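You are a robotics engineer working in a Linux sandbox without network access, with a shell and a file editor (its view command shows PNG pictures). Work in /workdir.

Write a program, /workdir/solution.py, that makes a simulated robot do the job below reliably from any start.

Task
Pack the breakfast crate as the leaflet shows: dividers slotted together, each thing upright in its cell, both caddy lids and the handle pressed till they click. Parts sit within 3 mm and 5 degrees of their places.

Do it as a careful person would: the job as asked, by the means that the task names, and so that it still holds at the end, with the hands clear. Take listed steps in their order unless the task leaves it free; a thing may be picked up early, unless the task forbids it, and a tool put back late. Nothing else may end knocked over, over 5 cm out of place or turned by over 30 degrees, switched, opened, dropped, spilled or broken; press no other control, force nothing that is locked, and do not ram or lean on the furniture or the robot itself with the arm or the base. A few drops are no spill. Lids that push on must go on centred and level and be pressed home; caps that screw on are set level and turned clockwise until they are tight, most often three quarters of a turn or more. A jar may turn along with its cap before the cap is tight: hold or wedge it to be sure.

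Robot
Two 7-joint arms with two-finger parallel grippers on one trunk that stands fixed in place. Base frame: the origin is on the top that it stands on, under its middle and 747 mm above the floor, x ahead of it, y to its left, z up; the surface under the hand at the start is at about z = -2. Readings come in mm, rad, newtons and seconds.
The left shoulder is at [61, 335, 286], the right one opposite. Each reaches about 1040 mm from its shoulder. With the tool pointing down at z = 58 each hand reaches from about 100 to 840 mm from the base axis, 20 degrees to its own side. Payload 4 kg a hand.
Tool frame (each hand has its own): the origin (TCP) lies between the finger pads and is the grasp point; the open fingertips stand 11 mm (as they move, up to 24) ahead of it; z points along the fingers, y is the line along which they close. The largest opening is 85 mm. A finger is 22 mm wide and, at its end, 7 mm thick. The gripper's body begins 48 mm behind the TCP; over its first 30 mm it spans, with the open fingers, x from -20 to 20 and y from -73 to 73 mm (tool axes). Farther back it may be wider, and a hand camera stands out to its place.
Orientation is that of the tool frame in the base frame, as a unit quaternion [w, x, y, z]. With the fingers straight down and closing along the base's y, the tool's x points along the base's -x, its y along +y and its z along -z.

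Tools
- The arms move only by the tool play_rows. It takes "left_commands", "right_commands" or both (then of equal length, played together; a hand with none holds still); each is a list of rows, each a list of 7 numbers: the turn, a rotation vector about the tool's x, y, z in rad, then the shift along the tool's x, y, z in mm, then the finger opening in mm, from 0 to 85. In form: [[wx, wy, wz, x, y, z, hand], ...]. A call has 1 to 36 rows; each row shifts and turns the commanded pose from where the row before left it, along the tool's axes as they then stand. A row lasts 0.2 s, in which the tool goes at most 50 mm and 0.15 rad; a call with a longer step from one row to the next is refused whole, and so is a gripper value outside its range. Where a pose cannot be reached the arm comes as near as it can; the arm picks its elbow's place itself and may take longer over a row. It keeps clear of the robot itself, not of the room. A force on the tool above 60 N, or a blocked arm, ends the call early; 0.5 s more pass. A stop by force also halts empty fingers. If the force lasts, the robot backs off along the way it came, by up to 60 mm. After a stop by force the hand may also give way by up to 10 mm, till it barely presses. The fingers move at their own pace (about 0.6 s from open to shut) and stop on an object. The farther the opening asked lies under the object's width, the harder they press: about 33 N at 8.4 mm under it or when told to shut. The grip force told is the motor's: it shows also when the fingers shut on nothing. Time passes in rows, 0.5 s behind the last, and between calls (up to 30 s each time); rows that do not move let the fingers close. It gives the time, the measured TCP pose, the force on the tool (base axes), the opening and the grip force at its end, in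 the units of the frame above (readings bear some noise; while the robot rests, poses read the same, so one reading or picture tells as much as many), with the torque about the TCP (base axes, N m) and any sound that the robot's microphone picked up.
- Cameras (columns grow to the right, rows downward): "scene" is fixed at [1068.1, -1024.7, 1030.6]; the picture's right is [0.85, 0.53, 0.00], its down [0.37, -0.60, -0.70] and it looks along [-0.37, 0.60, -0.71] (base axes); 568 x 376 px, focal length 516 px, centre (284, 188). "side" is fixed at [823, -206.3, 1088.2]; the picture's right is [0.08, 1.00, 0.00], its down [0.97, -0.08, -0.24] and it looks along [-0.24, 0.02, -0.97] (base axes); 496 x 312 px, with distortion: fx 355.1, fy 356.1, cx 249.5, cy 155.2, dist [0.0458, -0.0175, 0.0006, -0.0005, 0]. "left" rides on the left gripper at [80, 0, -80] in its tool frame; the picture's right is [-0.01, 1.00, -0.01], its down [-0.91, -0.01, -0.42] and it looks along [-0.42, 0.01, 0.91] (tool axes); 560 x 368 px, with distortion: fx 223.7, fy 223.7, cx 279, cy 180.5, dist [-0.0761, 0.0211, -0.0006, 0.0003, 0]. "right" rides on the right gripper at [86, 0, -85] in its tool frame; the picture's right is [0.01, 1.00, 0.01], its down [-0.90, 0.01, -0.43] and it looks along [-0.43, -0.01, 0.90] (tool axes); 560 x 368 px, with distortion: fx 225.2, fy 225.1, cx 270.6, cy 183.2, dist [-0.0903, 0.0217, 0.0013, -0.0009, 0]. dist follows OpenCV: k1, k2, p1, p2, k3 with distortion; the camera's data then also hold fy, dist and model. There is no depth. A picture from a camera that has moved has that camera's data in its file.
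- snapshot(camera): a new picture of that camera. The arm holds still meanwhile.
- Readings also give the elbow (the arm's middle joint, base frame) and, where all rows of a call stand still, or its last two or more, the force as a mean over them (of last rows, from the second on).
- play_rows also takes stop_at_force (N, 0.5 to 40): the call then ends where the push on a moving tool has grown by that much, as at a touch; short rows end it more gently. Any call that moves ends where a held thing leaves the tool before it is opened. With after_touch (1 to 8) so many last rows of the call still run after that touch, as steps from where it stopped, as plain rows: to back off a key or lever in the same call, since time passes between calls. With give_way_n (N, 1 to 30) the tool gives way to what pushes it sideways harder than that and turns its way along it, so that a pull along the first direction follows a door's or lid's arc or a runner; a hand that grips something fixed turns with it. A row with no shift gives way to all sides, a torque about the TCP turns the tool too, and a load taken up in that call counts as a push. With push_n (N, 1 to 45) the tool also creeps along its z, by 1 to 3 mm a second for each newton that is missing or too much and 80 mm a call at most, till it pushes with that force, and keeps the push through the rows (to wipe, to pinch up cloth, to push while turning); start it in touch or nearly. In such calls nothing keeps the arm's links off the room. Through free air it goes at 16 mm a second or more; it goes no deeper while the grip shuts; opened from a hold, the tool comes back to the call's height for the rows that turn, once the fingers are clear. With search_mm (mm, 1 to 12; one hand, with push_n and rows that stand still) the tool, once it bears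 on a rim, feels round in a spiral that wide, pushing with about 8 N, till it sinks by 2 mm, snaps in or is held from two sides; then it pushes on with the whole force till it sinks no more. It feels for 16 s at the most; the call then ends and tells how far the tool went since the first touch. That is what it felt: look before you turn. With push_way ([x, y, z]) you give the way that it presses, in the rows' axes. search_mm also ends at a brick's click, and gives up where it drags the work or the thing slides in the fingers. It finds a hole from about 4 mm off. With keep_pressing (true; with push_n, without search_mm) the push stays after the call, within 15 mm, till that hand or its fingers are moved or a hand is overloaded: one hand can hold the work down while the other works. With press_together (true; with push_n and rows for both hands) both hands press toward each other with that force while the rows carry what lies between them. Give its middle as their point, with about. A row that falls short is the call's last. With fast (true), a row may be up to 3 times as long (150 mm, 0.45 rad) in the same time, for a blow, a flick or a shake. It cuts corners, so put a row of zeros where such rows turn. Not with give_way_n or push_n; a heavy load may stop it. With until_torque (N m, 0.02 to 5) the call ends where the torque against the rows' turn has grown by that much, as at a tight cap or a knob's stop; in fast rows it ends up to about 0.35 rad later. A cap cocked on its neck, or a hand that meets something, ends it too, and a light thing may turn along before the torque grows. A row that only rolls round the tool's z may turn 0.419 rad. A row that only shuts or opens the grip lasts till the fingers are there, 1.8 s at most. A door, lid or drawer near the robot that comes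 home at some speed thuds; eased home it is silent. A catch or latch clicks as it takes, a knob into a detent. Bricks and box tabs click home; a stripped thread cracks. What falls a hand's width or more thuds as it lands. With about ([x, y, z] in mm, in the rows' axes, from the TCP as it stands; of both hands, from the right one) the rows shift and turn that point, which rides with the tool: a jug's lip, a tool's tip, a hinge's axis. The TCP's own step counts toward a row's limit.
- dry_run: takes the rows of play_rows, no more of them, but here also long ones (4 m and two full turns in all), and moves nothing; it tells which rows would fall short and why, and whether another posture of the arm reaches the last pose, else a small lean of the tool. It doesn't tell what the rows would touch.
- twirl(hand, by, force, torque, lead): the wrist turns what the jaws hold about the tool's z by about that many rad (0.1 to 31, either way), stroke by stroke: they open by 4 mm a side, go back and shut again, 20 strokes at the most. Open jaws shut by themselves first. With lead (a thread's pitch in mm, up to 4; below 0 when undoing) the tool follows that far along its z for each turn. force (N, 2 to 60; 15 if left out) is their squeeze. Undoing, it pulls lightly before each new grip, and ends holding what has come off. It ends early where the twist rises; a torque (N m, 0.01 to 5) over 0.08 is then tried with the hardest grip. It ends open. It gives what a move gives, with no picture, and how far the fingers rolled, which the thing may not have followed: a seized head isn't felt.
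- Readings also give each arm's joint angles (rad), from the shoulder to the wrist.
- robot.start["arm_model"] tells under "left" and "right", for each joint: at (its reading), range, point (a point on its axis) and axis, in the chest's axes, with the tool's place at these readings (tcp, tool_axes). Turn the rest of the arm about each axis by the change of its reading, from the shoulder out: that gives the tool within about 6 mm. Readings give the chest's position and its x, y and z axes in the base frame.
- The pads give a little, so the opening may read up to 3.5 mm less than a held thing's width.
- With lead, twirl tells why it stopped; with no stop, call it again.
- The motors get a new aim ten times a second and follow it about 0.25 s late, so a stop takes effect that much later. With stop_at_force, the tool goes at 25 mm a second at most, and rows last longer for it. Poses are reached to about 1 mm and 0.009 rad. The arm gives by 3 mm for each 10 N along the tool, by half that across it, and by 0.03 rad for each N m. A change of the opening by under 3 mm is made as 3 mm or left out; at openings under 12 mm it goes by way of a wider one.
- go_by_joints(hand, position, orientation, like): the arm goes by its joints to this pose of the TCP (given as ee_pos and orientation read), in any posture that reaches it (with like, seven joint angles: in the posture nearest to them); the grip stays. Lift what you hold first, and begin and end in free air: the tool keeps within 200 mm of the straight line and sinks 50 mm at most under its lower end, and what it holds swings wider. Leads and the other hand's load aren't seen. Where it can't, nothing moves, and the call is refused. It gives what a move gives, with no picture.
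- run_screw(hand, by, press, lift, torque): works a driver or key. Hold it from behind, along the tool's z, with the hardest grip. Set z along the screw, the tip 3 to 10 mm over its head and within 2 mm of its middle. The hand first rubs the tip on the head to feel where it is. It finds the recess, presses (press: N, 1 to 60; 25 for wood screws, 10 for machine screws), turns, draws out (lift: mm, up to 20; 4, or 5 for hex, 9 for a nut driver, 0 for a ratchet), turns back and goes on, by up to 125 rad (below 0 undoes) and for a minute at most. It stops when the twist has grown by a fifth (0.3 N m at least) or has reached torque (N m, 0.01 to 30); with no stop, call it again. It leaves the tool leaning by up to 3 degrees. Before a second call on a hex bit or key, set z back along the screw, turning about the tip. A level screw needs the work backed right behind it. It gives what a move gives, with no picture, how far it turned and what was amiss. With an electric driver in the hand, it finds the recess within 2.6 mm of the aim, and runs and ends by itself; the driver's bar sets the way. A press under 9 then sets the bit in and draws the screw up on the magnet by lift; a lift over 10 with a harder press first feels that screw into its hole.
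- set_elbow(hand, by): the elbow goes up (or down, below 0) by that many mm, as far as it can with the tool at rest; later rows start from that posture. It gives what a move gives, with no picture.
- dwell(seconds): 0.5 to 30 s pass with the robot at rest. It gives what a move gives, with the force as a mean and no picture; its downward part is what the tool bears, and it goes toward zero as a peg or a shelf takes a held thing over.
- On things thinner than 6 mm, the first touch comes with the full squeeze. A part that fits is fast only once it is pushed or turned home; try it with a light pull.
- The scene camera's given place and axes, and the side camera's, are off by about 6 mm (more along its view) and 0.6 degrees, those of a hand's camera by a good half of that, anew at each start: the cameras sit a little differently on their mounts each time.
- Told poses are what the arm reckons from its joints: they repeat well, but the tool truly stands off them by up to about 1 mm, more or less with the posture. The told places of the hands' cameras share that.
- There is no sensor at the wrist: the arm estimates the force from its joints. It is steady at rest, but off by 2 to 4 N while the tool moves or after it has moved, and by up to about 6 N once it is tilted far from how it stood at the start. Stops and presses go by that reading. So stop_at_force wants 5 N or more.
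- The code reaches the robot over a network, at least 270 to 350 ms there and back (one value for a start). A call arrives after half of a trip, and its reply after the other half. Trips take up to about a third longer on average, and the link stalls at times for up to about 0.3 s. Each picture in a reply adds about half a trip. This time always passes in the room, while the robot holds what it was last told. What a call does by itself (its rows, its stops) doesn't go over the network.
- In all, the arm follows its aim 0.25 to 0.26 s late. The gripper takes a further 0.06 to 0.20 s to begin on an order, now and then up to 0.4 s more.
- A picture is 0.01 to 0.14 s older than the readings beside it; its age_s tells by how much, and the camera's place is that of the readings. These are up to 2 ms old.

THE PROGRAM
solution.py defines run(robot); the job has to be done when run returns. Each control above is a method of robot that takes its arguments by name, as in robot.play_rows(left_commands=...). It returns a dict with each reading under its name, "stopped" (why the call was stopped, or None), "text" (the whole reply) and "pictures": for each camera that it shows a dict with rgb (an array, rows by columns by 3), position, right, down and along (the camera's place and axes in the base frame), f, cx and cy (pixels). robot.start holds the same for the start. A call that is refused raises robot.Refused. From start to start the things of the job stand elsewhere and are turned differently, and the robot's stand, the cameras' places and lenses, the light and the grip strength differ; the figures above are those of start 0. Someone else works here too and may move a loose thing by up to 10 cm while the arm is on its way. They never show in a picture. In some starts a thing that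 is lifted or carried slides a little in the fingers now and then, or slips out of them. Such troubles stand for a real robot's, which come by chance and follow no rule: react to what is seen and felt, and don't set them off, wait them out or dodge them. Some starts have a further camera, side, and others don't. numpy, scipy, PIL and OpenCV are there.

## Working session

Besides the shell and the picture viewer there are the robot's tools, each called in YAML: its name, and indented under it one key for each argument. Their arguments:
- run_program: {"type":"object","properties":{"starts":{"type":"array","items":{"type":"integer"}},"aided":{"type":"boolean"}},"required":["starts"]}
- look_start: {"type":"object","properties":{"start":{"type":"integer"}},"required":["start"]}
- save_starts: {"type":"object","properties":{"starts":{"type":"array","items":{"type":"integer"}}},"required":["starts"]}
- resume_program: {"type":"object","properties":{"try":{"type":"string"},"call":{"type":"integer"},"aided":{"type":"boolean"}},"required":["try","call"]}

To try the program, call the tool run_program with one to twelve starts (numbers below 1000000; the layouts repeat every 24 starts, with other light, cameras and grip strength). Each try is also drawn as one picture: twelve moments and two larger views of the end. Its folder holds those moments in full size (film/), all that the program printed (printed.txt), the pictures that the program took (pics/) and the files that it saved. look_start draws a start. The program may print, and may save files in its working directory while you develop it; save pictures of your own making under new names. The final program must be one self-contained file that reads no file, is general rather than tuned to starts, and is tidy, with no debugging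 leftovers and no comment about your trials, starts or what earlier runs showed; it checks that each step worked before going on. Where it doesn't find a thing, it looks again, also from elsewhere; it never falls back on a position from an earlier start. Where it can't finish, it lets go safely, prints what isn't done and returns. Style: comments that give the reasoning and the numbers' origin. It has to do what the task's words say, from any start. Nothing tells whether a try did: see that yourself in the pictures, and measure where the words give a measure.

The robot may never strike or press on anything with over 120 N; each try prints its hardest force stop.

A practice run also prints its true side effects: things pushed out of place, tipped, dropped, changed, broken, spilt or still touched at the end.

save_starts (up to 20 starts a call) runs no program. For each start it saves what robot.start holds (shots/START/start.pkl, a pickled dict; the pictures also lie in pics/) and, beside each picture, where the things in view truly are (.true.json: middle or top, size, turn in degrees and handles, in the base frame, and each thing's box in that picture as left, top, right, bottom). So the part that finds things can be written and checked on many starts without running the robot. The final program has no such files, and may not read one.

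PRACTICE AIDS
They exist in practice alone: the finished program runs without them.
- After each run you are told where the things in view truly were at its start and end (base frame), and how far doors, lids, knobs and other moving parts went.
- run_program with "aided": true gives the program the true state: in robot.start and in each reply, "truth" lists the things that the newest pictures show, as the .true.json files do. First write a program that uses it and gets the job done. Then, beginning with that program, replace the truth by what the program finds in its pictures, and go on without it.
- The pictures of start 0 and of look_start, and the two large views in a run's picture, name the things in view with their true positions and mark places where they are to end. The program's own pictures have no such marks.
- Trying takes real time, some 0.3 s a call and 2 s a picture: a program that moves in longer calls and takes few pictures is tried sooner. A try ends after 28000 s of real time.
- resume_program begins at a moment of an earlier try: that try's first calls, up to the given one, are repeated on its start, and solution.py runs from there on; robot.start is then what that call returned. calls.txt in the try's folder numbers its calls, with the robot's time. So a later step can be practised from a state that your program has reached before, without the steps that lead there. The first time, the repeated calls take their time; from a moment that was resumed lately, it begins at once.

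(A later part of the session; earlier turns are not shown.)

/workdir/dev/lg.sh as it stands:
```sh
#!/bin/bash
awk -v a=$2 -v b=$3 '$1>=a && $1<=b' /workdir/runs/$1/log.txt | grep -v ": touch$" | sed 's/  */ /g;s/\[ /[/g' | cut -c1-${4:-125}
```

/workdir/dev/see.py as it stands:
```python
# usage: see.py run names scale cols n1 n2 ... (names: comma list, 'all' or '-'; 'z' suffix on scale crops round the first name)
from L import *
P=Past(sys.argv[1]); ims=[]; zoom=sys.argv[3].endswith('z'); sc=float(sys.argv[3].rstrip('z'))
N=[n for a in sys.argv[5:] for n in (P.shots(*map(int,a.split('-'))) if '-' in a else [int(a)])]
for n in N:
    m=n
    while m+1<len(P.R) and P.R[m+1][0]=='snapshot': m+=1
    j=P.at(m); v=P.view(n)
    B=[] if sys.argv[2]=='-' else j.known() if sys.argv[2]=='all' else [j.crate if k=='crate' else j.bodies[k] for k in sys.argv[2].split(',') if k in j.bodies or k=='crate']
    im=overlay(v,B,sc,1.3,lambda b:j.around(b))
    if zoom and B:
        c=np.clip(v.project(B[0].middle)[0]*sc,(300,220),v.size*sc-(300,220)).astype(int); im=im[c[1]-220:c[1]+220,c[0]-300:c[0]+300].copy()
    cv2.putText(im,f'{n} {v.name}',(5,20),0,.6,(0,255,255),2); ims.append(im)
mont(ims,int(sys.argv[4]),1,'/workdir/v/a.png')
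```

```bash
cd /workdir; cat src/g_arm.py
```

```text
# ----------------------------------------------------------------------------------------------
# Moving an arm
# ----------------------------------------------------------------------------------------------

FLIP = np.diag([1.0, -1, -1])


def tool_axes(way, yaw):
    """A tool that points down with its x (the camera's side) at this heading, then leans onto `way`."""
    return turn_onto(-UP, way) @ rot(yaw * UP) @ FLIP


def posture(hand, pose):
    """The arm with its elbow up: elbow, wrist, bend of the wrist and roll of the last joint."""
    wrist = pose((0, 0, -WRIST_TO_TCP))
    span = wrist - SHOULDER[hand]
    side = unit(cross(UP, span))
    cosine = (UPPER_ARM ** 2 + span @ span - FOREARM ** 2) / (2 * UPPER_ARM * norm(span))
    elbow = SHOULDER[hand] + UPPER_ARM * rot(-side * np.arccos(np.clip(cosine, -1, 1))) @ unit(span)
    forearm = unit(wrist - elbow)
    hinge = unit(cross(forearm, pose.z))
    if hinge @ side < -0.5:
        hinge = -hinge
    return elbow, wrist, angle_between(forearm, pose.z), np.arctan2(hinge @ pose.x, -hinge @ pose.y)


def strain(hand, pose):
    """How near a pose takes the arm to an end of its range: 0 is at ease, 1 is at the end."""
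    _, wrist, bend, roll = posture(hand, pose)
    span = wrist - SHOULDER[hand]
    return max(0, (norm(span) - 650) / 80, (330 - norm(span)) / 75, (160 - norm(span[:2])) / 100,
               (bend - 1.7) / 0.33, (abs(roll) - 2.2) / 0.8, (0.45 - bend) / 0.5)


def wound_yaw(hand, pose):
    """The tool's yaw, counted so that going from one value to another never passes the wrist's stop."""
    yaw = heading(turn_onto(pose.z, -UP) @ pose.x)
    _, wrist, _, roll = posture(hand, pose)
    near = heading(wrist - SHOULDER[hand]) + roll
    return near + wrap(yaw - near)


def glide(hand, start, end, pace, swing=0.14):
    """Poses from start (left out) to end on a straight line, at most `pace` mm and `swing` rad apart."""
    distance, angle = start.gap(end)
    if angle < 0.6:
        count = int(max(distance / pace, angle / swing)) + 1
        return [start.toward(end, (k + 1) / count) for k in range(count)]
    first, last = wound_yaw(hand, start), wound_yaw(hand, end)
    leans = [rotvec(turn_onto(-UP, pose.z)) for pose in (start, end)]
    count = int(max(distance / pace, angle / swing)) + 1
    while True:
        poses = [Pose(rot(leans[0] + t * (leans[1] - leans[0])) @ rot((first + t * (last - first)) * UP) @ FLIP,
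                      start.p + t * (end.p - start.p)) for t in np.linspace(0, 1, count + 1)]
        widest = max(a.gap(b)[1] for a, b in zip(poses, poses[1:]))
        if widest <= swing:
            return poses[1:]
        count = int(count * widest / swing) + 1


def raised(hand, pose, height):
    """A pose lifted to a height, and drawn in toward the shoulder as far as that would overstretch the arm."""
    span, rise = pose((0, 0, -WRIST_TO_TCP)) - SHOULDER[hand], max(height - pose.p[2], 0)
    excess = norm(span[:2]) - np.sqrt(max(norm(span), 710) ** 2 - (span[2] + rise) ** 2)
    return pose.shifted(rise * UP - max(excess, 0) * level(heading(span)))


def planned_solids(hand, pose):
    return arm_solids(hand, pose, posture(hand, pose)[0], 85)


def arm_room(hand, pose, solids):
    """The room between some solids and the forearm, whose radius is 55 mm."""
    return solids.distance(np.linspace(*posture(hand, pose)[:2], 6)).min() - 55


def best_first(options, deduction):
    """Yields (merit, option) from the best down. The costly deduction is worked out only where it matters."""
    queue = [(-merit, k, False, option) for k, (merit, option) in enumerate(options)]
    heapq.heapify(queue)
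    while queue:
        cost, k, final, option = heapq.heappop(queue)
        if final:
            yield -cost, option
        elif (extra := deduction(option)) < np.inf:
            heapq.heappush(queue, (cost + extra, k, True, option))


def alike(a, b):
    """Two tool poses of which one won't do where the other didn't."""
    distance, angle = a.gap(b)
    return distance < 25 and angle < 25 * DEG


class Trouble(Exception):
    """A step did not work as planned."""


class Arm:
    def __init__(self, cell, hand):
        self.cell, self.hand, self.side = cell, hand, np.sign(SHOULDER[hand][1])
        self.opening = 85.0
        self.camera = self.pose.inverse() * cell.first_views[hand].told
        self.load = self.hold = None        # the body in the fingers, and its pose in the tool frame
        self.least_width = 0.0              # fingers that come closer than this have lost their load

    @property
    def pose(self):
        return tool_pose(self.cell.readings, self.hand)

    @property
    def width(self):
        return self.cell.readings[self.hand + "_gripper_width"]

    @property
    def force(self):  #DBG
        return vec(*self.cell.readings[self.hand + "_ft_force"])  #DBG

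    @property  #DBG
    def other(self):
        return self.cell.arms[HANDS[self.hand == HANDS[0]]]

    @property
    def solids(self):
        return robot_solids(self.cell.readings, [self.hand])

    @property
    def cargo(self):
        return self.hold(self.load.shape.cloud * self.load.scale) if self.load else np.zeros((0, 3))

    def take_up(self, body):
        # A part may slide onto a neck that is 5 mm narrower; the thinnest part is 4 mm thick.
        self.load, self.hold, self.least_width = body, self.pose.inverse() * body.pose, max(self.width - 7, 2)

    def route(self, corners, pace, swing=0.14):
        """Poses a row apart. The arm lags its aim, so it rests for a row at each corner so as not to cut it."""
        poses = []
        for a, b in chain([self.pose, *corners]):
            poses += [a] + glide(self.hand, a, b, pace, swing)
        return poses[1:]

    def rows(self, poses):
        return {self.hand + "_commands": [[*map(float, (*rotvec(a.R.T @ b.R), *a.local(b.p), self.opening))]
                                          for a, b in chain([self.pose] + poses)]}

    def can(self, corners):
        try:
            text = self.cell.robot.dry_run(**self.rows(self.route(corners, 400, 0.7)))["text"]
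        except self.cell.robot.Refused:
            return False
        if "every row is in reach" not in text: print("   dry", self.hand, text[:300])  #DBG
        return "every row is in reach" in text

    def play(self, poses, **options):
        """Plays one call's worth of poses. Returns why it was stopped, if it was."""
        return self.cell.call("play_rows", **self.rows(poses), **options)["stopped"]

    def go(self, corners, pace, **options):
        poses = self.route(corners, pace)
        for first in range(0, len(poses), 36):
            if stopped := self.play(poses[first:first + 36], **options):
                return stopped

    def settle(self, pose):
        """A short way in free air, unless the tool is there to within the arm's own scatter."""
        distance, angle = pose.gap(self.pose)
        if (distance > 1.2 or angle > 0.6 * DEG) and (stopped := self.go([pose], 20)):
            raise Trouble(stopped)

    def feel_to(self, pose):
        """Goes slowly and stops at a touch: 9 N, twice the force's error. Returns whether there was one."""
        return bool(self.go([pose], 3, stop_at_force=9))

    def touch_down(self, pose):
        """Lowers to the pose and a little further, till the tool bears on something and stays behind its aim."""
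        for depth in (4, 8, 12, 16):
            goal = pose.shifted(-depth * UP)
            if self.feel_to(goal) or self.pose.p[2] - goal.p[2] > 1.5:
                return

    def thread(self, seat):
        """Takes a divider's ends past the crate's rim. Returns where its seat lies then.

        It has only 0.6 mm of play at each end, less than the cameras tell. So one end dips in well inside its wall
        and slides up to it (the loose crate gives way); then the other end is sure to be clear of the rim.
        """
        def tool(along, height, dip):
            tilt = rot(dip / self.load.shape.half * EY)
            return seat * Pose(tilt, (along, 0, (RIM - FLOOR) * self.load.scale + height)) * self.hold.inverse()

        if stopped := self.go([tool(0, 7, 0), tool(-2.2, 7, 4.5), tool(-2.2, 0, 4.5), tool(2.2, 0, 4.5), tool(2.2, -5, 0)], 3):
            raise Trouble(stopped)
        return seat * Pose(p=(seat.local(self.load.pose.p)[0] - 0.5, 0, 0))

    def stir(self, pose, radius):
        """Rubs in a small circle round a pose's plumb line, 2 mm (4 N) into the touch, to find a slot."""
        middle = pose.shifted((self.pose.p[2] - pose.p[2] - 2) * UP)
        self.play([middle.shifted(radius * level(a)) for a in np.arange(0, 7, 0.6)] + [middle])

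    def rise(self, height, pace=15):
        self.go([self.pose.shifted(height * UP)], pace)

    def grip(self, opening):
        if opening != self.opening:
            self.opening = float(np.clip(opening, 0, 85))
            self.play([self.pose])

    def let_go(self, opening, back=60):
        self.load = None
        self.grip(opening)
        self.go([backed(self.pose, back)], 15)

    def ways_to(self, goal):
        """Clear ways to a pose, the lowest first: straight, over the top, or in a bow round the shoulder."""
        start, cargo = self.pose, self.cargo
        known = Solids.join([self.cell.obstacles(self.load), self.other.solids])
        # Things may have been moved unseen, so a longer way stays above the tallest of them everywhere.
        aloft = Solids.join([known, self.cell.layer(BOTTLE.height - 6)]) if norm((goal.p - start.p)[:2]) > 30 else known

        def clear(corners, obstacles, margin):
            poses = [pose for a, b in chain(corners) for pose in glide(self.hand, a, b, 20, 0.15)]
            return all(strain(self.hand, pose) < 1.1 and clearance([pose], self.opening, obstacles, cargo) > margin
                       for pose in poses)

        tight = [min(clearance([pose], self.opening, known, cargo) - 1, 4) for pose in (start, goal)]
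        if clear([start, goal], aloft, 18) or alike(start, goal) and clear([start, goal], known, min(tight)):
            yield [goal]
        low = min(start.p[2], goal.p[2])
        for bow, height in itertools.product((0, 120, 240), low + vec(0, 25, 50, 80, 120, 170, 230, 300)):
            over = [raised(self.hand, pose, height) for pose in (start, goal)]
            if bow:
                poses = glide(self.hand, *over, 20)
                middle = poses[len(poses) // 2]
                over.insert(1, middle.shifted(bow * level(heading(middle.p - SHOULDER[self.hand]))))
            if clear(over, aloft, 18) and clear([start, over[0]], known, tight[0]) \
                    and clear([over[-1], goal], known, tight[1]):
                yield [b for a, b in chain([start, *over, goal]) if max(a.gap(b)) > 1e-3]

    def travel(self, goal, then=()):
        """Goes through free air to a pose from which the poses `then` are in reach too. Returns whether it could."""
        while self.pose.gap(goal)[0] > 8 or self.pose.gap(goal)[1] > 3 * DEG:
            for corners in itertools.islice(self.ways_to(goal), 0, 7, 3):
                if self.can([*corners, *then]):
                    if stopped := self.go(corners, 40):
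                        raise Trouble(stopped)
                    return True
            if not self.unwind():
                print("   no way", self.hand, goal.p.round(), goal.z.round(2))  #DBG
                return False
        return True

    def unroll(self):
        """The last joint starts near one of its stops, where `posture` can't tell which; this rolls it half way back."""
        turn = -0.5 * self.side * self.cell.readings[self.hand + "_joint angles"][6]
        self.play([self.pose * Pose(rot(share * turn * UP)) for share in np.arange(1, 12) / 11])

    def unwind(self):
        """The elbow drifts round as the arm works; this brings it back on top. Returns whether it did."""
        def wound():
            return abs(self.cell.readings[self.hand + "_joint angles"][2]) > 0.5

        pose = raised(self.hand, self.pose, 340)
        if not wound() or strain(self.hand, pose) > 0.9 or clearance([pose], 85, self.other.solids) < 30:
            return False
        _, wrist, bend, roll = posture(self.hand, pose)
        like = [-self.side * heading(wrist - SHOULDER[self.hand]), 0.4, 0, 1.4, 0, bend, -self.side * roll]
        self.go([pose], 40)
        try:
            self.cell.call("go_by_joints", hand=self.hand, position=pose.p.tolist(), like=[*map(float, like)],
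                           orientation=np.roll(Rotation.from_matrix(pose.R).as_quat(), 1).tolist())
        except self.cell.robot.Refused:
            return False
        return not wound()

    def park(self):
        """Out to the arm's own side, high above everything. Returns whether it went."""
        out = vec(300, 170 * self.side, 80)
        pose = Pose(tool_axes(-UP, heading(out)), SHOULDER[self.hand] + out)
        went = not alike(pose, self.pose) and self.travel(pose)
        if went:
            self.unwind()
        return went

    def crowded(self, poses):
        other = self.other.solids
        return min(clearance(poses, 85, other, self.cargo), arm_room(self.hand, poses[0], other)) < 25

    def reach(self, goal, then):
        """Like travel, but the other arm makes way where it has to."""
        if self.crowded([goal, *then]):
            self.other.park()
        return self.travel(goal, then) or self.other.park() and self.travel(goal, then)

    def viewpoint(self, eye, target, yaw):
        """The tool's pose that puts its camera at `eye`, aimed at `target`, the tool's x about at `yaw`."""
        along = unit(target - eye)
        right = unit(cross(along, level(yaw)))
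        return Pose(np.array([right, cross(along, right), along]).T, eye) * self.camera.inverse()

    def take_post(self, options, keep_off=None):
        """Takes the open hand to the best of some (merit, pose) that it reaches with ease. Returns whether it could."""
        arms = Solids.join([self.other.solids, keep_off or self.other.solids])
        obstacles = Solids.join([self.cell.obstacles(), arms])

        def deduction(pose):
            effort = strain(self.hand, pose)
            if effort > 0.85 or arm_room(self.hand, pose, arms) < 30 or clearance([pose], 85, obstacles) < 30:
                return np.inf
            return 20 * max(0, effort - 0.45)

        tried = []
        for _, pose in best_first(options, deduction):
            if not any(alike(pose, other) for other in tried):
                if self.travel(pose):
                    self.grip(0 if self.load else 85)
                    return True
                tried.append(pose)
            if len(tried) == 4:
                break
        return False

    def face(self, eye, target, yaw):
        """Takes the camera to that viewpoint or near it."""
        steps = range(-200, 201, 40)
        return self.take_post((-np.hypot(dx, dy) / 50 - abs(turn) / 30,
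                               self.viewpoint(eye + (dx, dy, 0), target, yaw + turn * DEG))
                              for dx, dy, turn in itertools.product(steps, steps, range(-60, 61, 30)))

    def look(self):
        return self.cell.snapshot(self.hand)


class Cell:
    """The robot, and what it knows of the table."""

    def __init__(self, robot):
        self.robot, self.readings = robot, robot.start
        self.mounts = {name: Mount() for name in robot.start["pictures"]}
        self.first_views = {name: View(picture, self.mounts[name], robot_solids(self.readings))
                            for name, picture in robot.start["pictures"].items()}
        self.arms = {hand: Arm(self, hand) for hand in HANDS}
        self.crate = self.leaflet = None
        self.board = None       # the crate as it stood at first, which gives the board's frame
        self.bodies = {}        # the parts whose places are known, by name
        self.lost = {}          # where the parts were last that have yet to be looked for
        self.packed = set()     # the names of the parts in the crate
        self.task = None        # the name of the part that is being worked on
        self.clicked = set()    # the names of those at which a click was heard

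    def call(self, name, **arguments):
        self.readings = getattr(self.robot, name)(**arguments)
        if any(sound in str(self.readings.get("heard")) for sound in ("snap", "click")):
            self.clicked.add(self.task)
        for arm in self.arms.values():
            if arm.load:
                arm.load.pose = arm.pose * arm.hold
                if arm.width < arm.least_width:
                    self.lose(arm.load)
                    raise Trouble("it slipped out of the fingers")
        return self.readings

    def snapshot(self, camera):
        picture = self.robot.snapshot(camera=camera)["pictures"][camera]
        return View(picture, self.mounts[camera], robot_solids(self.readings))

    def lose(self, body):
        self.lost[body.name] = self.bodies.pop(body.name)
        self.packed.discard(body.name)
        for arm in self.arms.values():
            if arm.load is body:
                arm.load = None

    def known(self, *but):
        return [body for body in (self.crate, self.leaflet, *self.bodies.values()) if body and body not in but]

    def around(self, *but):
        """What may hide a thing from a camera."""
        return Solids.join(body.solids for body in self.known(*but))

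    def layer(self, height):
        """All the space up to a height over the board."""
        return Solids.box((-2000, 2000), (-2000, 2000), (-500, height)).placed(self.board.pose, self.board.scale)

    def obstacles(self, *but):
        """What a hand may run into. Before the first look round, that is all up to the handle's height."""
        posts = [Solids.rod((0, 0, 0), (0, 0, 900), 30), Solids.rod((0, 0, 0), (0, 0, 20), 55)]
        posts += [Solids.rod(shoulder * (1, 1, 0), shoulder + 120 * UP, 60) for shoulder in SHOULDER.values()]
        board = Solids.join([Solids.box(BOARD_X, BOARD_Y, (-50, 0)), RACK]).placed(self.board.pose, self.board.scale)
        # The slightest touch topples the handle, so it gets a wider berth.
        things = [body.solids.grown(8 * (body.shape is HANDLE and body.tilt < 0.2)) for body in self.known(*but)]
        return Solids.join([*things, *posts, board, self.layer(-BOARD_THICKNESS if self.leaflet else 135)])
```

```bash
cd /workdir; cat src/i_job.py src/h_grasp.py
```

```text
# ----------------------------------------------------------------------------------------------
# The job
# ----------------------------------------------------------------------------------------------

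# The leaflet's steps in their order. Each part has its place in the crate's frame: x, y, z and turn.
STEPS = [
    {"long divider 1": (-30, 0, FLOOR, 90), "long divider 2": (30, 0, FLOOR, 90)},
    {"short divider 1": (0, -60, FLOOR, 0), "short divider 2": (0, 0, FLOOR, 0), "short divider 3": (0, 60, FLOOR, 0)},
    {"milk": (-60, -90, FLOOR, 0), "orange juice": (-60, -30, FLOOR, 0),
     "berry juice": (-60, 30, FLOOR, 0), "water": (-60, 90, FLOOR, 0)},
    {"tea": (0, -90, FLOOR, 0), "muesli": (0, -30, FLOOR, 0),
     "biscuits": (0, 30, FLOOR, 0), "coffee": (0, 90, FLOOR, 0)},
    {"tea lid": (0, -90, FLOOR + LID_SEAT, 0), "coffee lid": (0, 90, FLOOR + LID_SEAT, 0)},
    {"jam": (60, -90, FLOOR, 0), "salt": (60, -30, FLOOR, 0),
     "pepper": (60, 30, FLOOR, 0), "honey": (60, 90, FLOOR, 0)},
    {"handle": (0, 0, 13, 90)}]
PLACES = {name: place for step in STEPS for name, place in step.items()}
SHAPES = {name: ROUND[name][0] if name in ROUND else {"long": LONG, "short": SHORT, "handle": HANDLE}[name.split()[0]]
          for name in PLACES}


def needed_for(name):
    """What must be done before a part: the dividers of earlier steps, a lid's caddy, and for the handle all else."""
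    earlier = itertools.chain(*itertools.takewhile(lambda step: name not in step, STEPS))
    return {other for other in earlier if "divider" in other or name in (other + " lid", "handle")}


def propped(bar, place, heights):
    """A divider or the handle over its place, with either end raised by each of the heights."""
    return [bar.at(place * Pose(rot((a - b) / (2 * bar.shape.half) * EY), (0, 0, (a + b) / 2)))
            for a, b in itertools.product(heights, repeat=2)]


# Where the hands look from at first, in the crate's frame: eye, aim on the table, heading of the camera's side.
# Each hand sees the crate at three turns of its wrist, which its calibration needs.
SURVEY = {
    "left": [((150, 0, 280), (20, 0), 0), ((-20, 30, 280), (-20, 30), 0), ((0, 230, 280), (0, 50), 90),
             ((30, 520, 330), (30, 330), 90), ((130, 400, 340), (50, 380), 0), ((110, 250, 300), (40, 250), 0),
             ((30, 150, 310), (30, 350), -90), ((0, -60, 280), (0, 40), -90)],
    "right": [((0, -520, 320), (0, -370), -90), ((0, -250, 280), (0, -70), -90), ((170, 0, 280), (40, 0), 0),
              ((200, -250, 320), (110, -250), 0), ((200, -470, 320), (110, -450), 0),
              ((-40, -420, 320), (-170, -420), 0), ((-40, -200, 320), (-170, -220), 0),
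              ((-20, -10, 300), (-110, 0), 0), ((0, 60, 280), (0, -40), 90), ((0, -200, 320), (0, -380), 90)]}


class Lookout(Cell):
    """Finds and measures the parts."""

    def __init__(self, robot):
        super().__init__(robot)
        self.vouched = set()    # parts that one picture doubted and several then showed in the same place
        self.tours = 0

    def loose(self):
        held = [arm.load for arm in self.arms.values()]
        return [body for name, body in self.bodies.items() if name not in self.packed and body not in held]

    def tour(self):
        """Both hands look over the whole table, each time from somewhat other places."""
        frame, views = self.board.pose, {}
        aside = 50 * level(2.4 * self.tours) * (self.tours > 0)
        self.tours += 1
        for hand, arm in self.arms.items():
            arm.other.park()
            views[hand] = [arm.look() for eye, aim, yaw in SURVEY[hand]
                           if arm.face(frame(eye) + aside, frame((*aim, 0)), heading(frame.x) + yaw * DEG)]
        return views

    def look_around(self, point):
        """Pictures of a spot from all sides, by the free hand that is better placed."""
        arm = min(self.arms.values(), key=lambda arm: (bool(arm.load), abs(norm(point - SHOULDER[arm.hand]) - 480)))
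        arm.other.park()
        yaw, spot = heading(point - SHOULDER[arm.hand]), vec(*point[:2], self.board.pose.p[2])
        return [arm.look() for turn in vec(0, 90, 180, 270) * DEG
                if arm.face(spot + 130 * level(yaw + turn) + 290 * UP, spot, yaw + np.sin(turn))]

    def gauge(self, crate, views):
        """Calibrates the hands' cameras on a crate that is roughly known. Returns it measured; None if it isn't there."""
        if min(map(len, views.values())) < 4:
            return None
        both = views["left"] + views["right"]
        fingers = [finger_view(views[hand], arm.camera) for hand, arm in self.arms.items()]
        for _ in range(2):
            crate = sharpen_crate(crate, both)
            calibrate(crate, both, fingers)
        # Over 0.75 of its outline lies on edges where it truly is, and about 0.5 where its rim's edges are mixed up.
        return crate if support(crate, both)[0] > 0.62 else None

    def survey(self):
        """Finds the crate, the leaflet and the parts."""
        for arm in self.arms.values():
            arm.unroll()
        # If the first pictures don't show the crate, the hands look for it over the middle of their reach.
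        self.board = find_crate(list(self.first_views.values())) or Body("crate", CRATE, MID_REACH, 1.0)
        for _ in range(3):
            views = self.tour()
            both = views["left"] + views["right"]
            self.crate = self.gauge(self.board, views)
            if self.crate:
                break
            self.board = find_crate(both) or self.board
        else:
            raise Trouble("the crate isn't in sight")
        self.board = self.crate.at(self.crate.pose)
        self.leaflet = find_leaflet(self.board, both)
        for hand in HANDS:
            set_white(self.leaflet, views[hand])
        self.find(set(PLACES) - set(ROUND), views["left"], self.board.point(20, 300, 0), 260)
        self.find(ROUND, views["right"] + views["left"][:1], self.board.point(-20, -220, 0), 470)

    def find(self, names, views, middle, reach):
        """Enters those of the named parts that are missing and that the pictures show near a point."""
        names = [name for name in PLACES if name in names and name not in self.bodies]
        for kinds in ((HANDLE,), (LONG, SHORT)):
            shapes = [SHAPES[name] for name in names if SHAPES[name] in kinds]
            for body in find_bars(shapes, self.board, views, middle, reach, self.known()) if shapes else ():
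                body.name = next(name for name in names if SHAPES[name] is body.shape and name not in self.bodies)
                self.bodies[body.name] = body
        if names := [name for name in names if name in ROUND]:
            found = find_round(names, self.board, self.leaflet, views, middle, reach, self.known(), bool(self.packed))
            self.bodies.update({body.name: body for body in found})

    def find_at_place(self, body, views):
        """Enters a lost part if it has dropped onto its place. There it may have caught at one end or at both."""
        place, others = self.place_of(body.name), self.around()
        tries = propped(body, place, range(0, 45, 11)) if body.shape.half else [body.at(place.shifted(z * UP)) for z in (0, 5, 10)]
        for guess in tries:
            shift_search(guess, views, (8, 8, 0), 1, others, guess.pose.R)
            fit(guess, views, others, (5, 3, 2, 1.5), frame=Pose(guess.pose.R, guess.middle))
        best = max(tries, key=lambda guess: evidence(guess, views, others))
        print("   at place", body.name, place.local(best.pose.p).round(1), (rotvec(place.R.T @ best.pose.R) / DEG).round(), round(rating(best, views, others), 2))  #DBG
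        if rating(best, views, others) > 0.55:
            self.bodies[body.name] = best

    def doubted(self, views, point, reach):
        """The loose parts near a point that the pictures should show at their places, but don't."""
        def missed(body):
            others = self.around(body)
            seen = fit(body.at(body.pose), views, others, (3, 2), "xy")
            if 20 < support(seen, views, others)[1] and rating(seen, views, others) < .5: print("   weak", body.name, round(rating(seen, views, others), 2), np.round(support(seen, views, others, 1.3), 2))  #DBG
            return support(seen, views, others)[1] > 20 and rating(seen, views, others) < 0.38

        return [body for body in self.loose() if norm((body.middle - point)[:2]) < reach and missed(body)]

    def search(self, name):
        """Looks for lost parts where they were last and, if the named one is still missing, everywhere."""
        while self.lost:
            point = next(iter(self.lost.values())).middle
            views = self.look_around(point)
            for body in self.doubted(views, point, 200):
                self.lose(body)
            near = [self.lost.pop(n) for n, old in list(self.lost.items()) if norm((old.middle - point)[:2]) < 200]
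            for old in near:
                if norm((old.middle - self.place_of(old.name).p)[:2]) < 20:
                    self.find_at_place(old, views)
            self.find(PLACES, views, point, 300)
            for old in near:
                print("   searched", old.name, old.pose.p.round(), "->", old.name in self.bodies and (self.bodies[old.name].pose.p.round(), round(self.bodies[old.name].tilt / DEG)))  #DBG
                if old.name in self.bodies and norm(self.bodies[old.name].middle - old.middle) < 5:
                    self.vouched.add(old.name)
        if name not in self.bodies:
            views = [view for some in self.tour().values() for view in some]
            for body in self.loose():
                if body in self.doubted(best_views(views, body.middle, 5), body.middle, 1):
                    del self.bodies[body.name]
            for y in (-300, 300):
                self.find(PLACES, views, self.board.point(-20, y, 0), 450)
        if name not in self.bodies:
            raise Trouble("it isn't in sight")

    def look_at_crate(self, arm):
        """A picture from each hand. The crate, with all in it, is put where the working arm sees it, and the other
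        picture is moved to agree: that takes out the arms' own errors, and the crate's creeping under pushes."""
        views, others = [arm.look(), arm.other.look()], self.around(self.crate)
        both = fit(shift_search(self.crate.at(self.crate.pose), views, (6, 6, 0), 1.5, others), views, others, (3, 2), "xyY")
        seen = [fit(both.at(both.pose), [view], others, (1.5, 1), "xyY") for view in views]
        shares = [support(crate, [view], others)[0] for crate, view in zip(seen, views)]
        print("    anchor", arm.hand, *[self.crate.pose.local(c.pose.p).round(1) for c in seen], np.round(shares, 2))  #DBG
        if shares[0] < 0.5:
            self.look_round_crate()
            raise Trouble("the crate isn't where it was")
        self.move_crate(seen[0].pose)
        views[1].told = seen[0].pose * seen[1].pose.inverse() * views[1].told
        return views[:1 + (shares[1] > 0.5)]

    def look_round_crate(self):
        """Pictures of the crate from all sides, in which it is found anew."""
        views, old = self.look_around(self.crate.middle), self.crate.pose
        tries, others = [self.crate.at(old)], self.around(self.crate)
        if found := find_crate(views):
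            turn = wrap(2 * (heading(found.pose.x) - heading(old.x))) / 2
            tries.append(self.crate.at(Pose(rot(turn * UP) @ old.R, (*found.pose.p[:2], old.p[2]))))
        for crate in tries:
            fit(shift_search(crate, views, (8, 8, 0), 2, others), views, others, (3, 2, 1.5), "xyY")
        self.move_crate(max(tries, key=lambda crate: support(crate, views, others)[0]).pose)
        return views

    def move_crate(self, pose):
        change, self.crate.pose = pose * self.crate.pose.inverse(), pose
        for name in self.packed:
            self.bodies[name].pose = change * self.bodies[name].pose

    def measure_load(self, arm, views):
        """Finds how a part sits in the fingers. It can only shift and turn in the plane of the pads."""
        body, pads, others, free = arm.load, backed(arm.pose, -12), self.around(arm.load), "xzP"
        if body.shape is HANDLE:        # its round bar can also roll between the pads
            pads, free = Pose(body.pose.R, body.point(0, 0, HANDLE_BAR)), "xzPR"
        before = body.pose  #DBG

        def fitted(guess):      # in the air, only a fifth of an outline meets edges by chance
            return evidence(fit(guess, views, others, (4, 2, 1, 1), free, pads), views, others, 1, 0.2)

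        tries = [(1.2 * fitted(body), body.pose)]      # mostly it hasn't slid
        for turn, axis in itertools.product(range(-24, 25, 4), (pads.y, pads.x)[:len(free) - 2]):
            slid = body.at(body.pose.turned(rot(turn * DEG * axis), pads.p))
            tries.append((fitted(shift_search(slid, views, (21, 0, 21), 1.5, others, pads.R)), slid.pose))
        body.pose = max(tries, key=lambda pair: pair[0])[1]
        print("    load", pads.local((body.pose * before.inverse())(pads.p)).round(1), round((rotvec(body.pose.R @ before.R.T) @ pads.y) / DEG, 1), [np.round(support(body, [v], others), 2).tolist() for v in views], "slid" * (body.pose is not tries[0][1]), round(max([t[0] for t in tries[1:]]) / tries[0][0], 2))  #DBG
        arm.take_up(body)

    def measure_packed(self, name, views):
        """Fits a part that stands at its height in the crate. Returns its way off its place: endless if it isn't there."""
        body, place = self.bodies[name], self.place_of(name)
        others = self.around(*self.group(name))
        if name in ROUND:
            shape = LID_ON_CADDY if body.shape is LID else body.shape
            seen = Body(name, shape, Pose(place.R, (*body.pose.p[:2], place.p[2])), body.scale)
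            fit(shift_search(seen, views, (7, 7, 0), 1, others), views, others, (2, 1, 1), "xy")
        else:       # a divider or the handle may stand proud at either end
            tries = propped(body, place, (0, 2.5, 5, 7.5, RIM - FLOOR))
            seen = max((fit(guess, views, others, (2, 1), "y", place) for guess in tries),
                       key=lambda guess: evidence(guess, views, others, 1, 0.2))
        print("    packed", name, place.local(seen.pose.p).round(1), round(seen.tilt / DEG, 1), [np.round(support(seen, [v], others, 1.3), 2).tolist() for v in views], round(rating(seen, views, others), 2))  #DBG
        if support(seen, views, others, 1.3)[0] < 0.45:
            return np.inf
        for part in self.group(name):
            part.pose = self.place_of(part.name).shifted((seen.pose.p - place.p) * (name in ROUND))
        return max(norm(seen.point(x, 0, 0) - body.at(place).point(x, 0, 0)) for x in (-body.shape.half, body.shape.half))

    def group(self, name):
        """A part, and with a lid its caddy."""
        return [self.bodies[part] for part in {name, name.removesuffix(" lid")}]

    def place_of(self, name):
        x, y, z, turn = PLACES[name]
        return Pose(self.crate.pose.R @ rot(turn * DEG * UP), self.crate.point(x, y, z))


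# ----------------------------------------------------------------------------------------------
# Grasps
# ----------------------------------------------------------------------------------------------

class Grasp:
    """A tool pose in a body's frame, with the width held, the opening on the way in, and a merit (0 at best)."""

    def __init__(self, tips, way, yaw, width, opening, merit):
        self.pose = Pose(tool_axes(way, yaw), tips - way * tip_reach(width))
        self.width, self.opening, self.merit = width, opening, merit
        self.rub = 0.0      # how much deeper it is aimed, so that the closing tips are sure to sweep the table


def top_grasps(body, pitches=(0, -12, 12, -24, 24)):
    """Grasps from above, with which a thing can go into its place.

    The hand may lean in the plane of its pads, which leaves the thing upright: 12 degrees add 64 mm to its reach.
    """
    shape, scale, yaws = body.shape, body.scale, (0, np.pi)
    if shape is HANDLE:
        width, kinds = BAR_WIDTH * scale, [(0, 26, 45, 0)]     # place along the part, depth, opening, merit
    elif shape in (LONG, SHORT):
        # A deep grip near the middle holds best; between close neighbours a narrow, shallow one has to do.
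        width, kinds = 4 * scale, [(x * scale, depth, opening, -abs(x) / 30 + (depth - 24) / 6 + 1 - 16 / opening)
                                   for x in ((0, -30, 30, -60, 60) if shape is LONG else (0, -55, 55))
                                   for depth in (24, 5.2) for opening in (16, 11, 8)]
    else:
        # As deep as leaves the fingertips above the dividers, and for a lid above the table.
        depth = {BOTTLE: 18, TUBE: 25, CADDY: 24, JAR: 17, SHAKER: 23, LID: 11.5}[shape]
        width, yaws = 2 * scale * shape.radius_at(shape.height - np.arange(depth - 4)).max(), np.arange(0, 360, 15) * DEG
        kinds = [(0, depth * scale, width + spare, 1.3 - 24 / spare) for spare in (9, 18)]
    return [Grasp(vec(x, 0, body.height - depth + 0.1 * abs(pitch)),
                  np.sin(pitch * DEG) * level(yaw) - np.cos(pitch * DEG) * UP, yaw, width, opening, merit - abs(pitch) / 8)
            for x, depth, opening, merit in kinds for pitch in pitches for yaw in yaws]


def side_grasps(body):
    """Grasps across a round thing that leave its top 40 mm free for the other hand."""
    grasps = []
    for z, pitch, around in itertools.product(np.arange(13, min(body.height - 42, 62), 8), (-35, -18, 0, 18, 35),
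                                              np.arange(-45, 46, 15)):
        out = level(heading(body.pose.R[2]) + around * DEG)
        way = -np.cos(pitch * DEG) * out - np.sin(pitch * DEG) * UP
        width = 2 * body.scale * body.shape.radius_at(z / body.scale)
        merit = -abs(z - 0.4 * body.height) / 20 - abs(pitch) / 20 - abs(around) / 15
        grasps += [Grasp(z * UP + past * way, way, heading(out) + yaw, width, width + spare, merit + 1.2 - 24 / spare)
                   for yaw in (0, np.pi) for past, spare in ((13, 20), (13, 10), (5, 6))]
    return grasps


def end_grasps(body):
    """Grasps toward one end of a fallen divider or handle, which leave its middle free for the other hand."""
    if body.shape is HANDLE:    # each kind: the roll round the part's length, the width held, the tips' way past the axle
        axle, ends, kinds = HANDLE_BAR, (70, 95), [(roll, BAR_WIDTH, past) for roll in range(45, 316, 15) for past in (7.5, 18)]
    else:
        axle, ends, kinds = DIVIDER_HEIGHT / 2, (54, 76), [(180, 4, 2), *itertools.product((90, 270), [44], (1.8, 7))]
    grasps = []
    for (roll, width, past), end, side, pitch, yaw, spare in itertools.product(
            kinds, ends, (-1, 1), (0, -15, 15), (0, np.pi), (6, 18)):
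        way = np.sin(pitch * DEG) * EX - np.cos(pitch * DEG) * UP
        grasp = Grasp(vec(side * end, 0, 0.1 * abs(pitch) - past), way, yaw, width * body.scale, width * body.scale + spare,
                      past / 6 - end / 25 - abs(pitch) / 8 - 18 / spare)
        grasp.pose = Pose(rot(roll * DEG * EX), axle * body.scale * UP) * grasp.pose
        grasp.rub = 2.5 * (past < 2)
        grasps.append(grasp)
    return [grasp for grasp in grasps + top_grasps(body) if (body.pose * grasp.pose).z[2] < -0.5]


def grasps_of(body):
    return (top_grasps if body.tilt < 30 * DEG else side_grasps if body.name in ROUND else end_grasps)(body)


def by_top(hold):
    return hold.z[2] < -0.8


def room_for(pose, opening, width, obstacles):
    """The room that the fingers have on their way in to a grasp and as they close."""
    room = clearance([pose], width, obstacles)
    return room if room < -6 else min(room, clearance([backed(pose, back) for back in (0, 15, 60)], opening, obstacles))


def cramp(room):
    """What a lack of room takes off a grasp's merit. Places are known to about 1 mm, so below that it is steep."""
    return 10 * max(0.8 - room, 0) + 0.4 * max(8 - room, 0) if room > -6 else np.inf


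def effort(hand, pose):
    """What an awkward posture takes off a merit."""
    worst = max(strain(hand, pose), strain(hand, backed(pose, 70)))
    return 8 * worst ** 2 + 0.4 * abs(posture(hand, pose)[3]) if worst < 1 else np.inf


def meeting_axes(give, take):
    """Turns of a body at which two hands, with these poses in its frame, come from either side and from above."""
    across = unit(give.z - take.z)
    down = unit(give.z + take.z - 0.01 * give.x)
    own = np.array([across, unit(cross(down, across)), unit(cross(across, cross(down, across)))])
    return [rot(bearing * DEG * UP) @ rot(tilt * DEG * EX) @ rot(slope * DEG * EY) @ FLIP @ own
            for bearing in range(0, 360, 15) for tilt in (-40, -20, 0, 20, 40) for slope in (-15, 0, 15)]
```

```bash
cd /workdir/dev; ./lg.sh 019_start127 275 335 170; OMP_NUM_THREADS=1 python see.py 019_start127 "berry juice" 3z 2 304 305 317 318
```

```text
276 grip 28.8 29.2 [0.3 -1. -0.1] [0.5 -2.2 -1.6]
283 anchor right [-0.2 0.1 0. ] [0.5 -0.9 0. ] [0.95 0.89]
283 load [-1.9 -0. 0.3] 0.0 [[0.65, 50.0], [0.82, 53.0]] 0.83
285 down [-0.4 -0.6 -0.8] [-2.5 -1.7 3.1]
292 anchor right [0.2 -0. 0. ] [0.6 -1. 0. ] [0.96 0.88]
292 packed berry juice [1. 0.7 0. ] 0.0 [[0.83, 64.0], [0.65, 56.0]] 0.7
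296 grip 30.1 29.2 [0.4 0.5 -0.4] [-2.2 -1. -1.5]
305 anchor right [-0. -0.1 0. ] [0.4 -1. 0. ] [0.92 0.88]
305 packed berry juice [-6.7 -6.9 0. ] 0.0 [[0.77, 57.0], [0.73, 61.0]] 0.71
309 grip 30.1 29.2 [0.9 -0.9 -0.4] [-1.4 -0.5 -0.4]
318 anchor right [0.1 0.1 0. ] [0.5 -1. 0. ] [0.94 0.88]
318 packed berry juice [-6.6 -4.5 0. ] 0.0 [[0.78, 62.0], [0.66, 60.0]] 0.68
322 grip 30.1 29.2 [0.4 -0. 0.2] [0. -1.3 -2.1]
331 anchor right [0. 0.1 0. ] [0.4 -1. 0. ] [0.95 0.89]
331 packed berry juice [-0.2 0.5 0. ] 0.0 [[0.86, 64.0], [0.65, 56.0]] 0.72
331 water 572.4
331 pick water right -0.1 room 40.0 47 [0. 0. 120.] [355. -198. 118.] [0. 0. -1.]
334 look [0.2 -0.1 0. ] [0.79 64. ] 0.73
```

View /workdir/v/a.png

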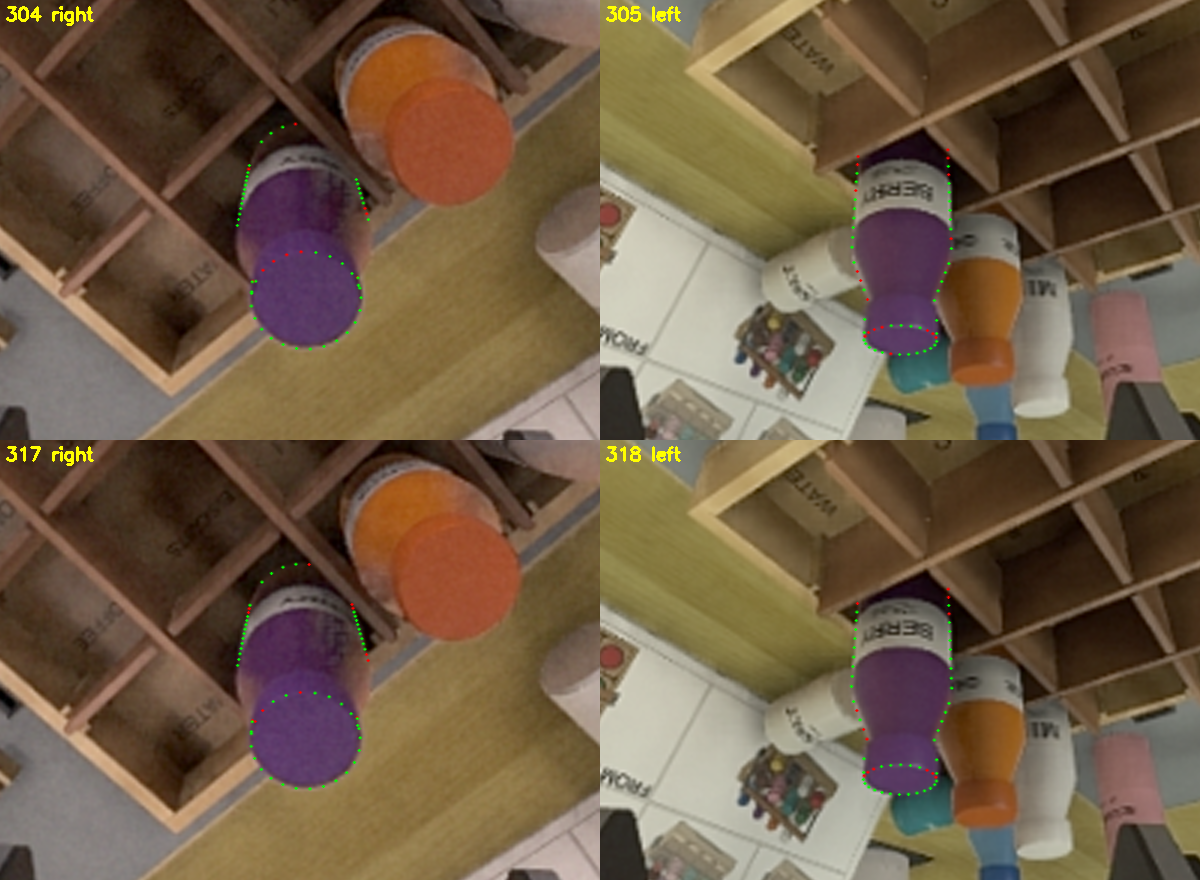

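```bash
cd /workdir/dev; cat t67.py; OMP_NUM_THREADS=1 python t67.py 019_start127 "berry juice" 283-331; sed -n 283,331p ../runs/019_start127/calls.txt | cut -c1-150
```

```text
from L import *
P=Past(sys.argv[1]); a,b=map(int,sys.argv[3].split('-')); j=P.at(a); pl=j.place_of(sys.argv[2])
for n in range(a,b+1):
    k,kw,o=P.R[n]
    if k=='play_rows':
        h='left' if 'left_commands' in kw else 'right'; t=tool_pose(o,h)
        print(n,h,len(kw[h+'_commands']),pl.local(t.p).round(1),(t.z@pl.R).round(2),(t.y@pl.R).round(2),o[h+'_gripper_width'],o[h+'_grip_force'],(vec(*o[h+'_ft_force'])@pl.R).round(1),o.get('heard') or '',(o['stopped'] or '')[:20])
284 right 1 [  2.8  -0.5 171.6] [-0. -0. -1.] [-0.58 -0.82  0.  ] 28.8 30.2 [-0.5 -0.7 -3.7]  
285 right 19 [  2.2  -0.7 119.3] [-0.01 -0.   -1.  ] [-0.57 -0.82  0.  ] 28.5 29.6 [-2.2 -2.1  3.1]  
286 right 1 [  2.4  -0.8 119.3] [-0.01  0.   -1.  ] [-0.57 -0.82  0.  ] 38.8 0.0 [-1.6 -2.  -0.3]  
287 right 5 [  2.7  -0.8 177. ] [-0.01  0.   -1.  ] [-0.57 -0.82  0.  ] 38.8 0.1 [-0.2  0.3 -1.5]  
289 right 2 [ -0.   -0.6 184.6] [-0. -0. -1.] [-0.71 -0.71  0.  ] 38.8 0.1 [-0.6 -2.4 -2.2]  
290 right 1 [ -0.1  -0.3 184.7] [-0. -0. -1.] [-0.71 -0.71  0.  ] 84.9 0.0 [-0.8 -2.3 -2.2]  
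293 right 1 [ -0.1  -0.3 184.7] [-0. -0. -1.] [-0.71 -0.71  0.  ] 38.1 0.0 [-0.8 -2.3 -2.2]  
294 right 2 [  2.    1.  155.5] [ 0.  0. -1.] [-0.71 -0.71 -0.  ] 38.1 0.0 [-2.1 -2.  -1.5]  
295 right 12 [  1.2   0.1 119.6] [ 0.  0. -1.] [-0.7  -0.71 -0.  ] 38.1 0.2 [-2.  -1.3 -2. ]  
296 right 1 [  1.2   0.1 120.1] [ 0.  0. -1.] [-0.7  -0.71 -0.  ] 30.1 29.7 [-2.  -1.4 -1.5]  
297 right 1 [  0.   -0.1 120. ] [ 0. -0. -1.] [-0.71 -0.71 -0.  ] 30.1 29.5 [-1.2 -2.5 -0.6]  
298 right 2 [  0.4   0.2 119.9] [-0. -0. -1.] [-0.71 -0.71  0.  ] 30.1 29.5 [-1.6 -3.7  6.1]  
299 right 1 [  0.1  -0.1 119.5] [-0. -0. -1.] [-0.71 -0.71  0.  ] 38.8 0.0 [-2.3 -2.8 -1.3]  
300 right 4 [  0.1   0.7 176.1] [-0. -0. -1.] [-0.71 -0.71  0.  ] 38.8 0.0 [-3.7 -1.4 -2.4]  
302 right 1 [  0.8  -0.5 184.6] [-0. -0. -1.] [-0.71 -0.71  0.  ] 38.8 0.1 [-2.  -1.9 -3. ]  
303 right 1 [  0.5  -0.9 184.5] [ 0.  0. -1.] [-0.71 -0.71 -0.  ] 85.2 0.0 [-2.1  0.3 -3.6]  
306 right 1 [  0.5  -0.8 184.3] [ 0.  0. -1.] [-0.71 -0.71 -0.  ] 38.8 0.0 [-2.   0.4 -3.6]  
307 right 2 [ -7.6  -6.8 155.6] [-0. -0. -1.] [-0.71 -0.71  0.  ] 38.4 0.0 [-1.1 -2.6 -0.5]  
308 right 12 [ -5.8  -6.4 120.2] [-0. -0. -1.] [-0.71 -0.71  0.  ] 38.4 0.1 [-1.9 -1.1 -2.5]  
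309 right 1 [ -5.3  -7.1 120.1] [ 0. -0. -1.] [-0.71 -0.71 -0.  ] 30.1 29.5 [-1.3 -0.7 -0.4]  
310 right 1 [ -0.4   0.3 120.4] [ 0.  0. -1.] [-0.71 -0.71  0.  ] 30.1 30.2 [-1.4 -2.2 -1.4]  
311 right 2 [  0.2   0.2 120.2] [-0.  0. -1.] [-0.71 -0.71  0.  ] 30.1 29.7 [-3.4 -3.2  5.3]  
312 right 1 [  0.1   0.2 120. ] [ 0.  0. -1.] [-0.71 -0.71  0.  ] 38.8 0.0 [-1.7 -2.1 -1.7]  
313 right 5 [  0.3  -0.6 176.6] [ 0.  0. -1.] [-0.71 -0.71 -0.  ] 38.8 0.0 [-0.5 -1.3 -1. ]  
315 right 1 [  0.3   0.8 184.1] [ 0.  0. -1.] [-0.71 -0.71 -0.  ] 38.8 0.1 [-0.8 -2.2 -1. ]  
316 right 1 [  0.5   0.5 184.4] [ 0.  0. -1.] [-0.71 -0.71 -0.  ] 85.2 0.1 [-1.  -1.8 -1.7]  
319 right 1 [  0.5   0.5 184.3] [ 0.  0. -1.] [-0.71 -0.71  0.  ] 38.4 0.2 [-1.  -1.9 -1.7]  
320 right 2 [ -6.8  -4.9 155.3] [ 0.  0. -1.] [-0.71 -0.71  0.  ] 38.4 0.1 [-2.7 -1.3 -1.1]  
321 right 12 [ -6.1  -4.9 119.1] [ 0.  0. -1.] [-0.71 -0.71  0.  ] 38.4 0.1 [ 0.  -1.3 -2.7]  
322 right 1 [ -6.   -4.8 119.5] [ 0.  0. -1.] [-0.71 -0.71  0.  ] 30.1 29.2 [ 0.2 -1.3 -2.1]  
323 right 1 [  0.    0.5 120.2] [ 0.  0. -1.] [-0.71 -0.71  0.  ] 30.1 29.6 [-0.4 -2.5 -1.9]  
324 right 2 [  0.2   0.5 119.8] [ 0.  0. -1.] [-0.71 -0.71 -0.  ] 30.1 29.5 [ 0.1 -2.7  2.9]  
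325 right 1 [  0.    0.5 119.8] [ 0.  0. -1.] [-0.71 -0.71  0.  ] 38.8 0.1 [ 0.2 -2.9 -2.3]  
326 right 5 [  0.6  -1.  176.6] [ 0.  0. -1.] [-0.71 -0.71  0.  ] 38.8 0.3 [-0.8 -1.5 -2.3]  
328 right 1 [  0.3   0.8 184.4] [ 0.  0. -1.] [-0.71 -0.71 -0.  ] 38.8 0.0 [-1.9 -0.7 -2.7]  
329 right 1 [  0.4   0.8 184.3] [ 0.  0. -1.] [-0.71 -0.71  0.  ] 84.9 0.1 [-1.9 -0.8 -2.5]  
283 504.6 s snapshot
284 506.3 s play_rows
285 511.0 s play_rows
286 512.8 s play_rows
287 514.9 s play_rows
288 515.3 s dry_run
289 516.6 s play_rows
290 518.1 s play_rows
291 518.5 s snapshot
292 519.1 s snapshot
293 521.0 s play_rows
294 522.4 s play_rows
295 525.7 s play_rows
296 527.0 s play_rows
297 528.1 s play_rows
298 529.4 s play_rows
299 531.1 s play_rows
300 532.7 s play_rows
301 533.2 s dry_run
302 534.3 s play_rows
303 535.9 s play_rows
304 536.3 s snapshot
305 536.9 s snapshot
306 538.7 s play_rows
307 540.0 s play_rows
308 543.3 s play_rows
309 544.8 s play_rows
310 546.1 s play_rows
311 547.4 s play_rows
312 549.1 s play_rows
313 551.0 s play_rows
314 551.4 s dry_run
315 552.5 s play_rows
316 554.5 s play_rows
317 554.8 s snapshot
318 555.4 s snapshot
319 557.2 s play_rows
320 558.4 s play_rows
321 561.7 s play_rows
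322 563.2 s play_rows
323 564.4 s play_rows
324 565.7 s play_rows
325 567.3 s play_rows
326 569.3 s play_rows
327 569.7 s dry_run
328 570.8 s play_rows
329 572.4 s play_rows
330 572.8 s snapshot
331 573.4 s snapshot
```

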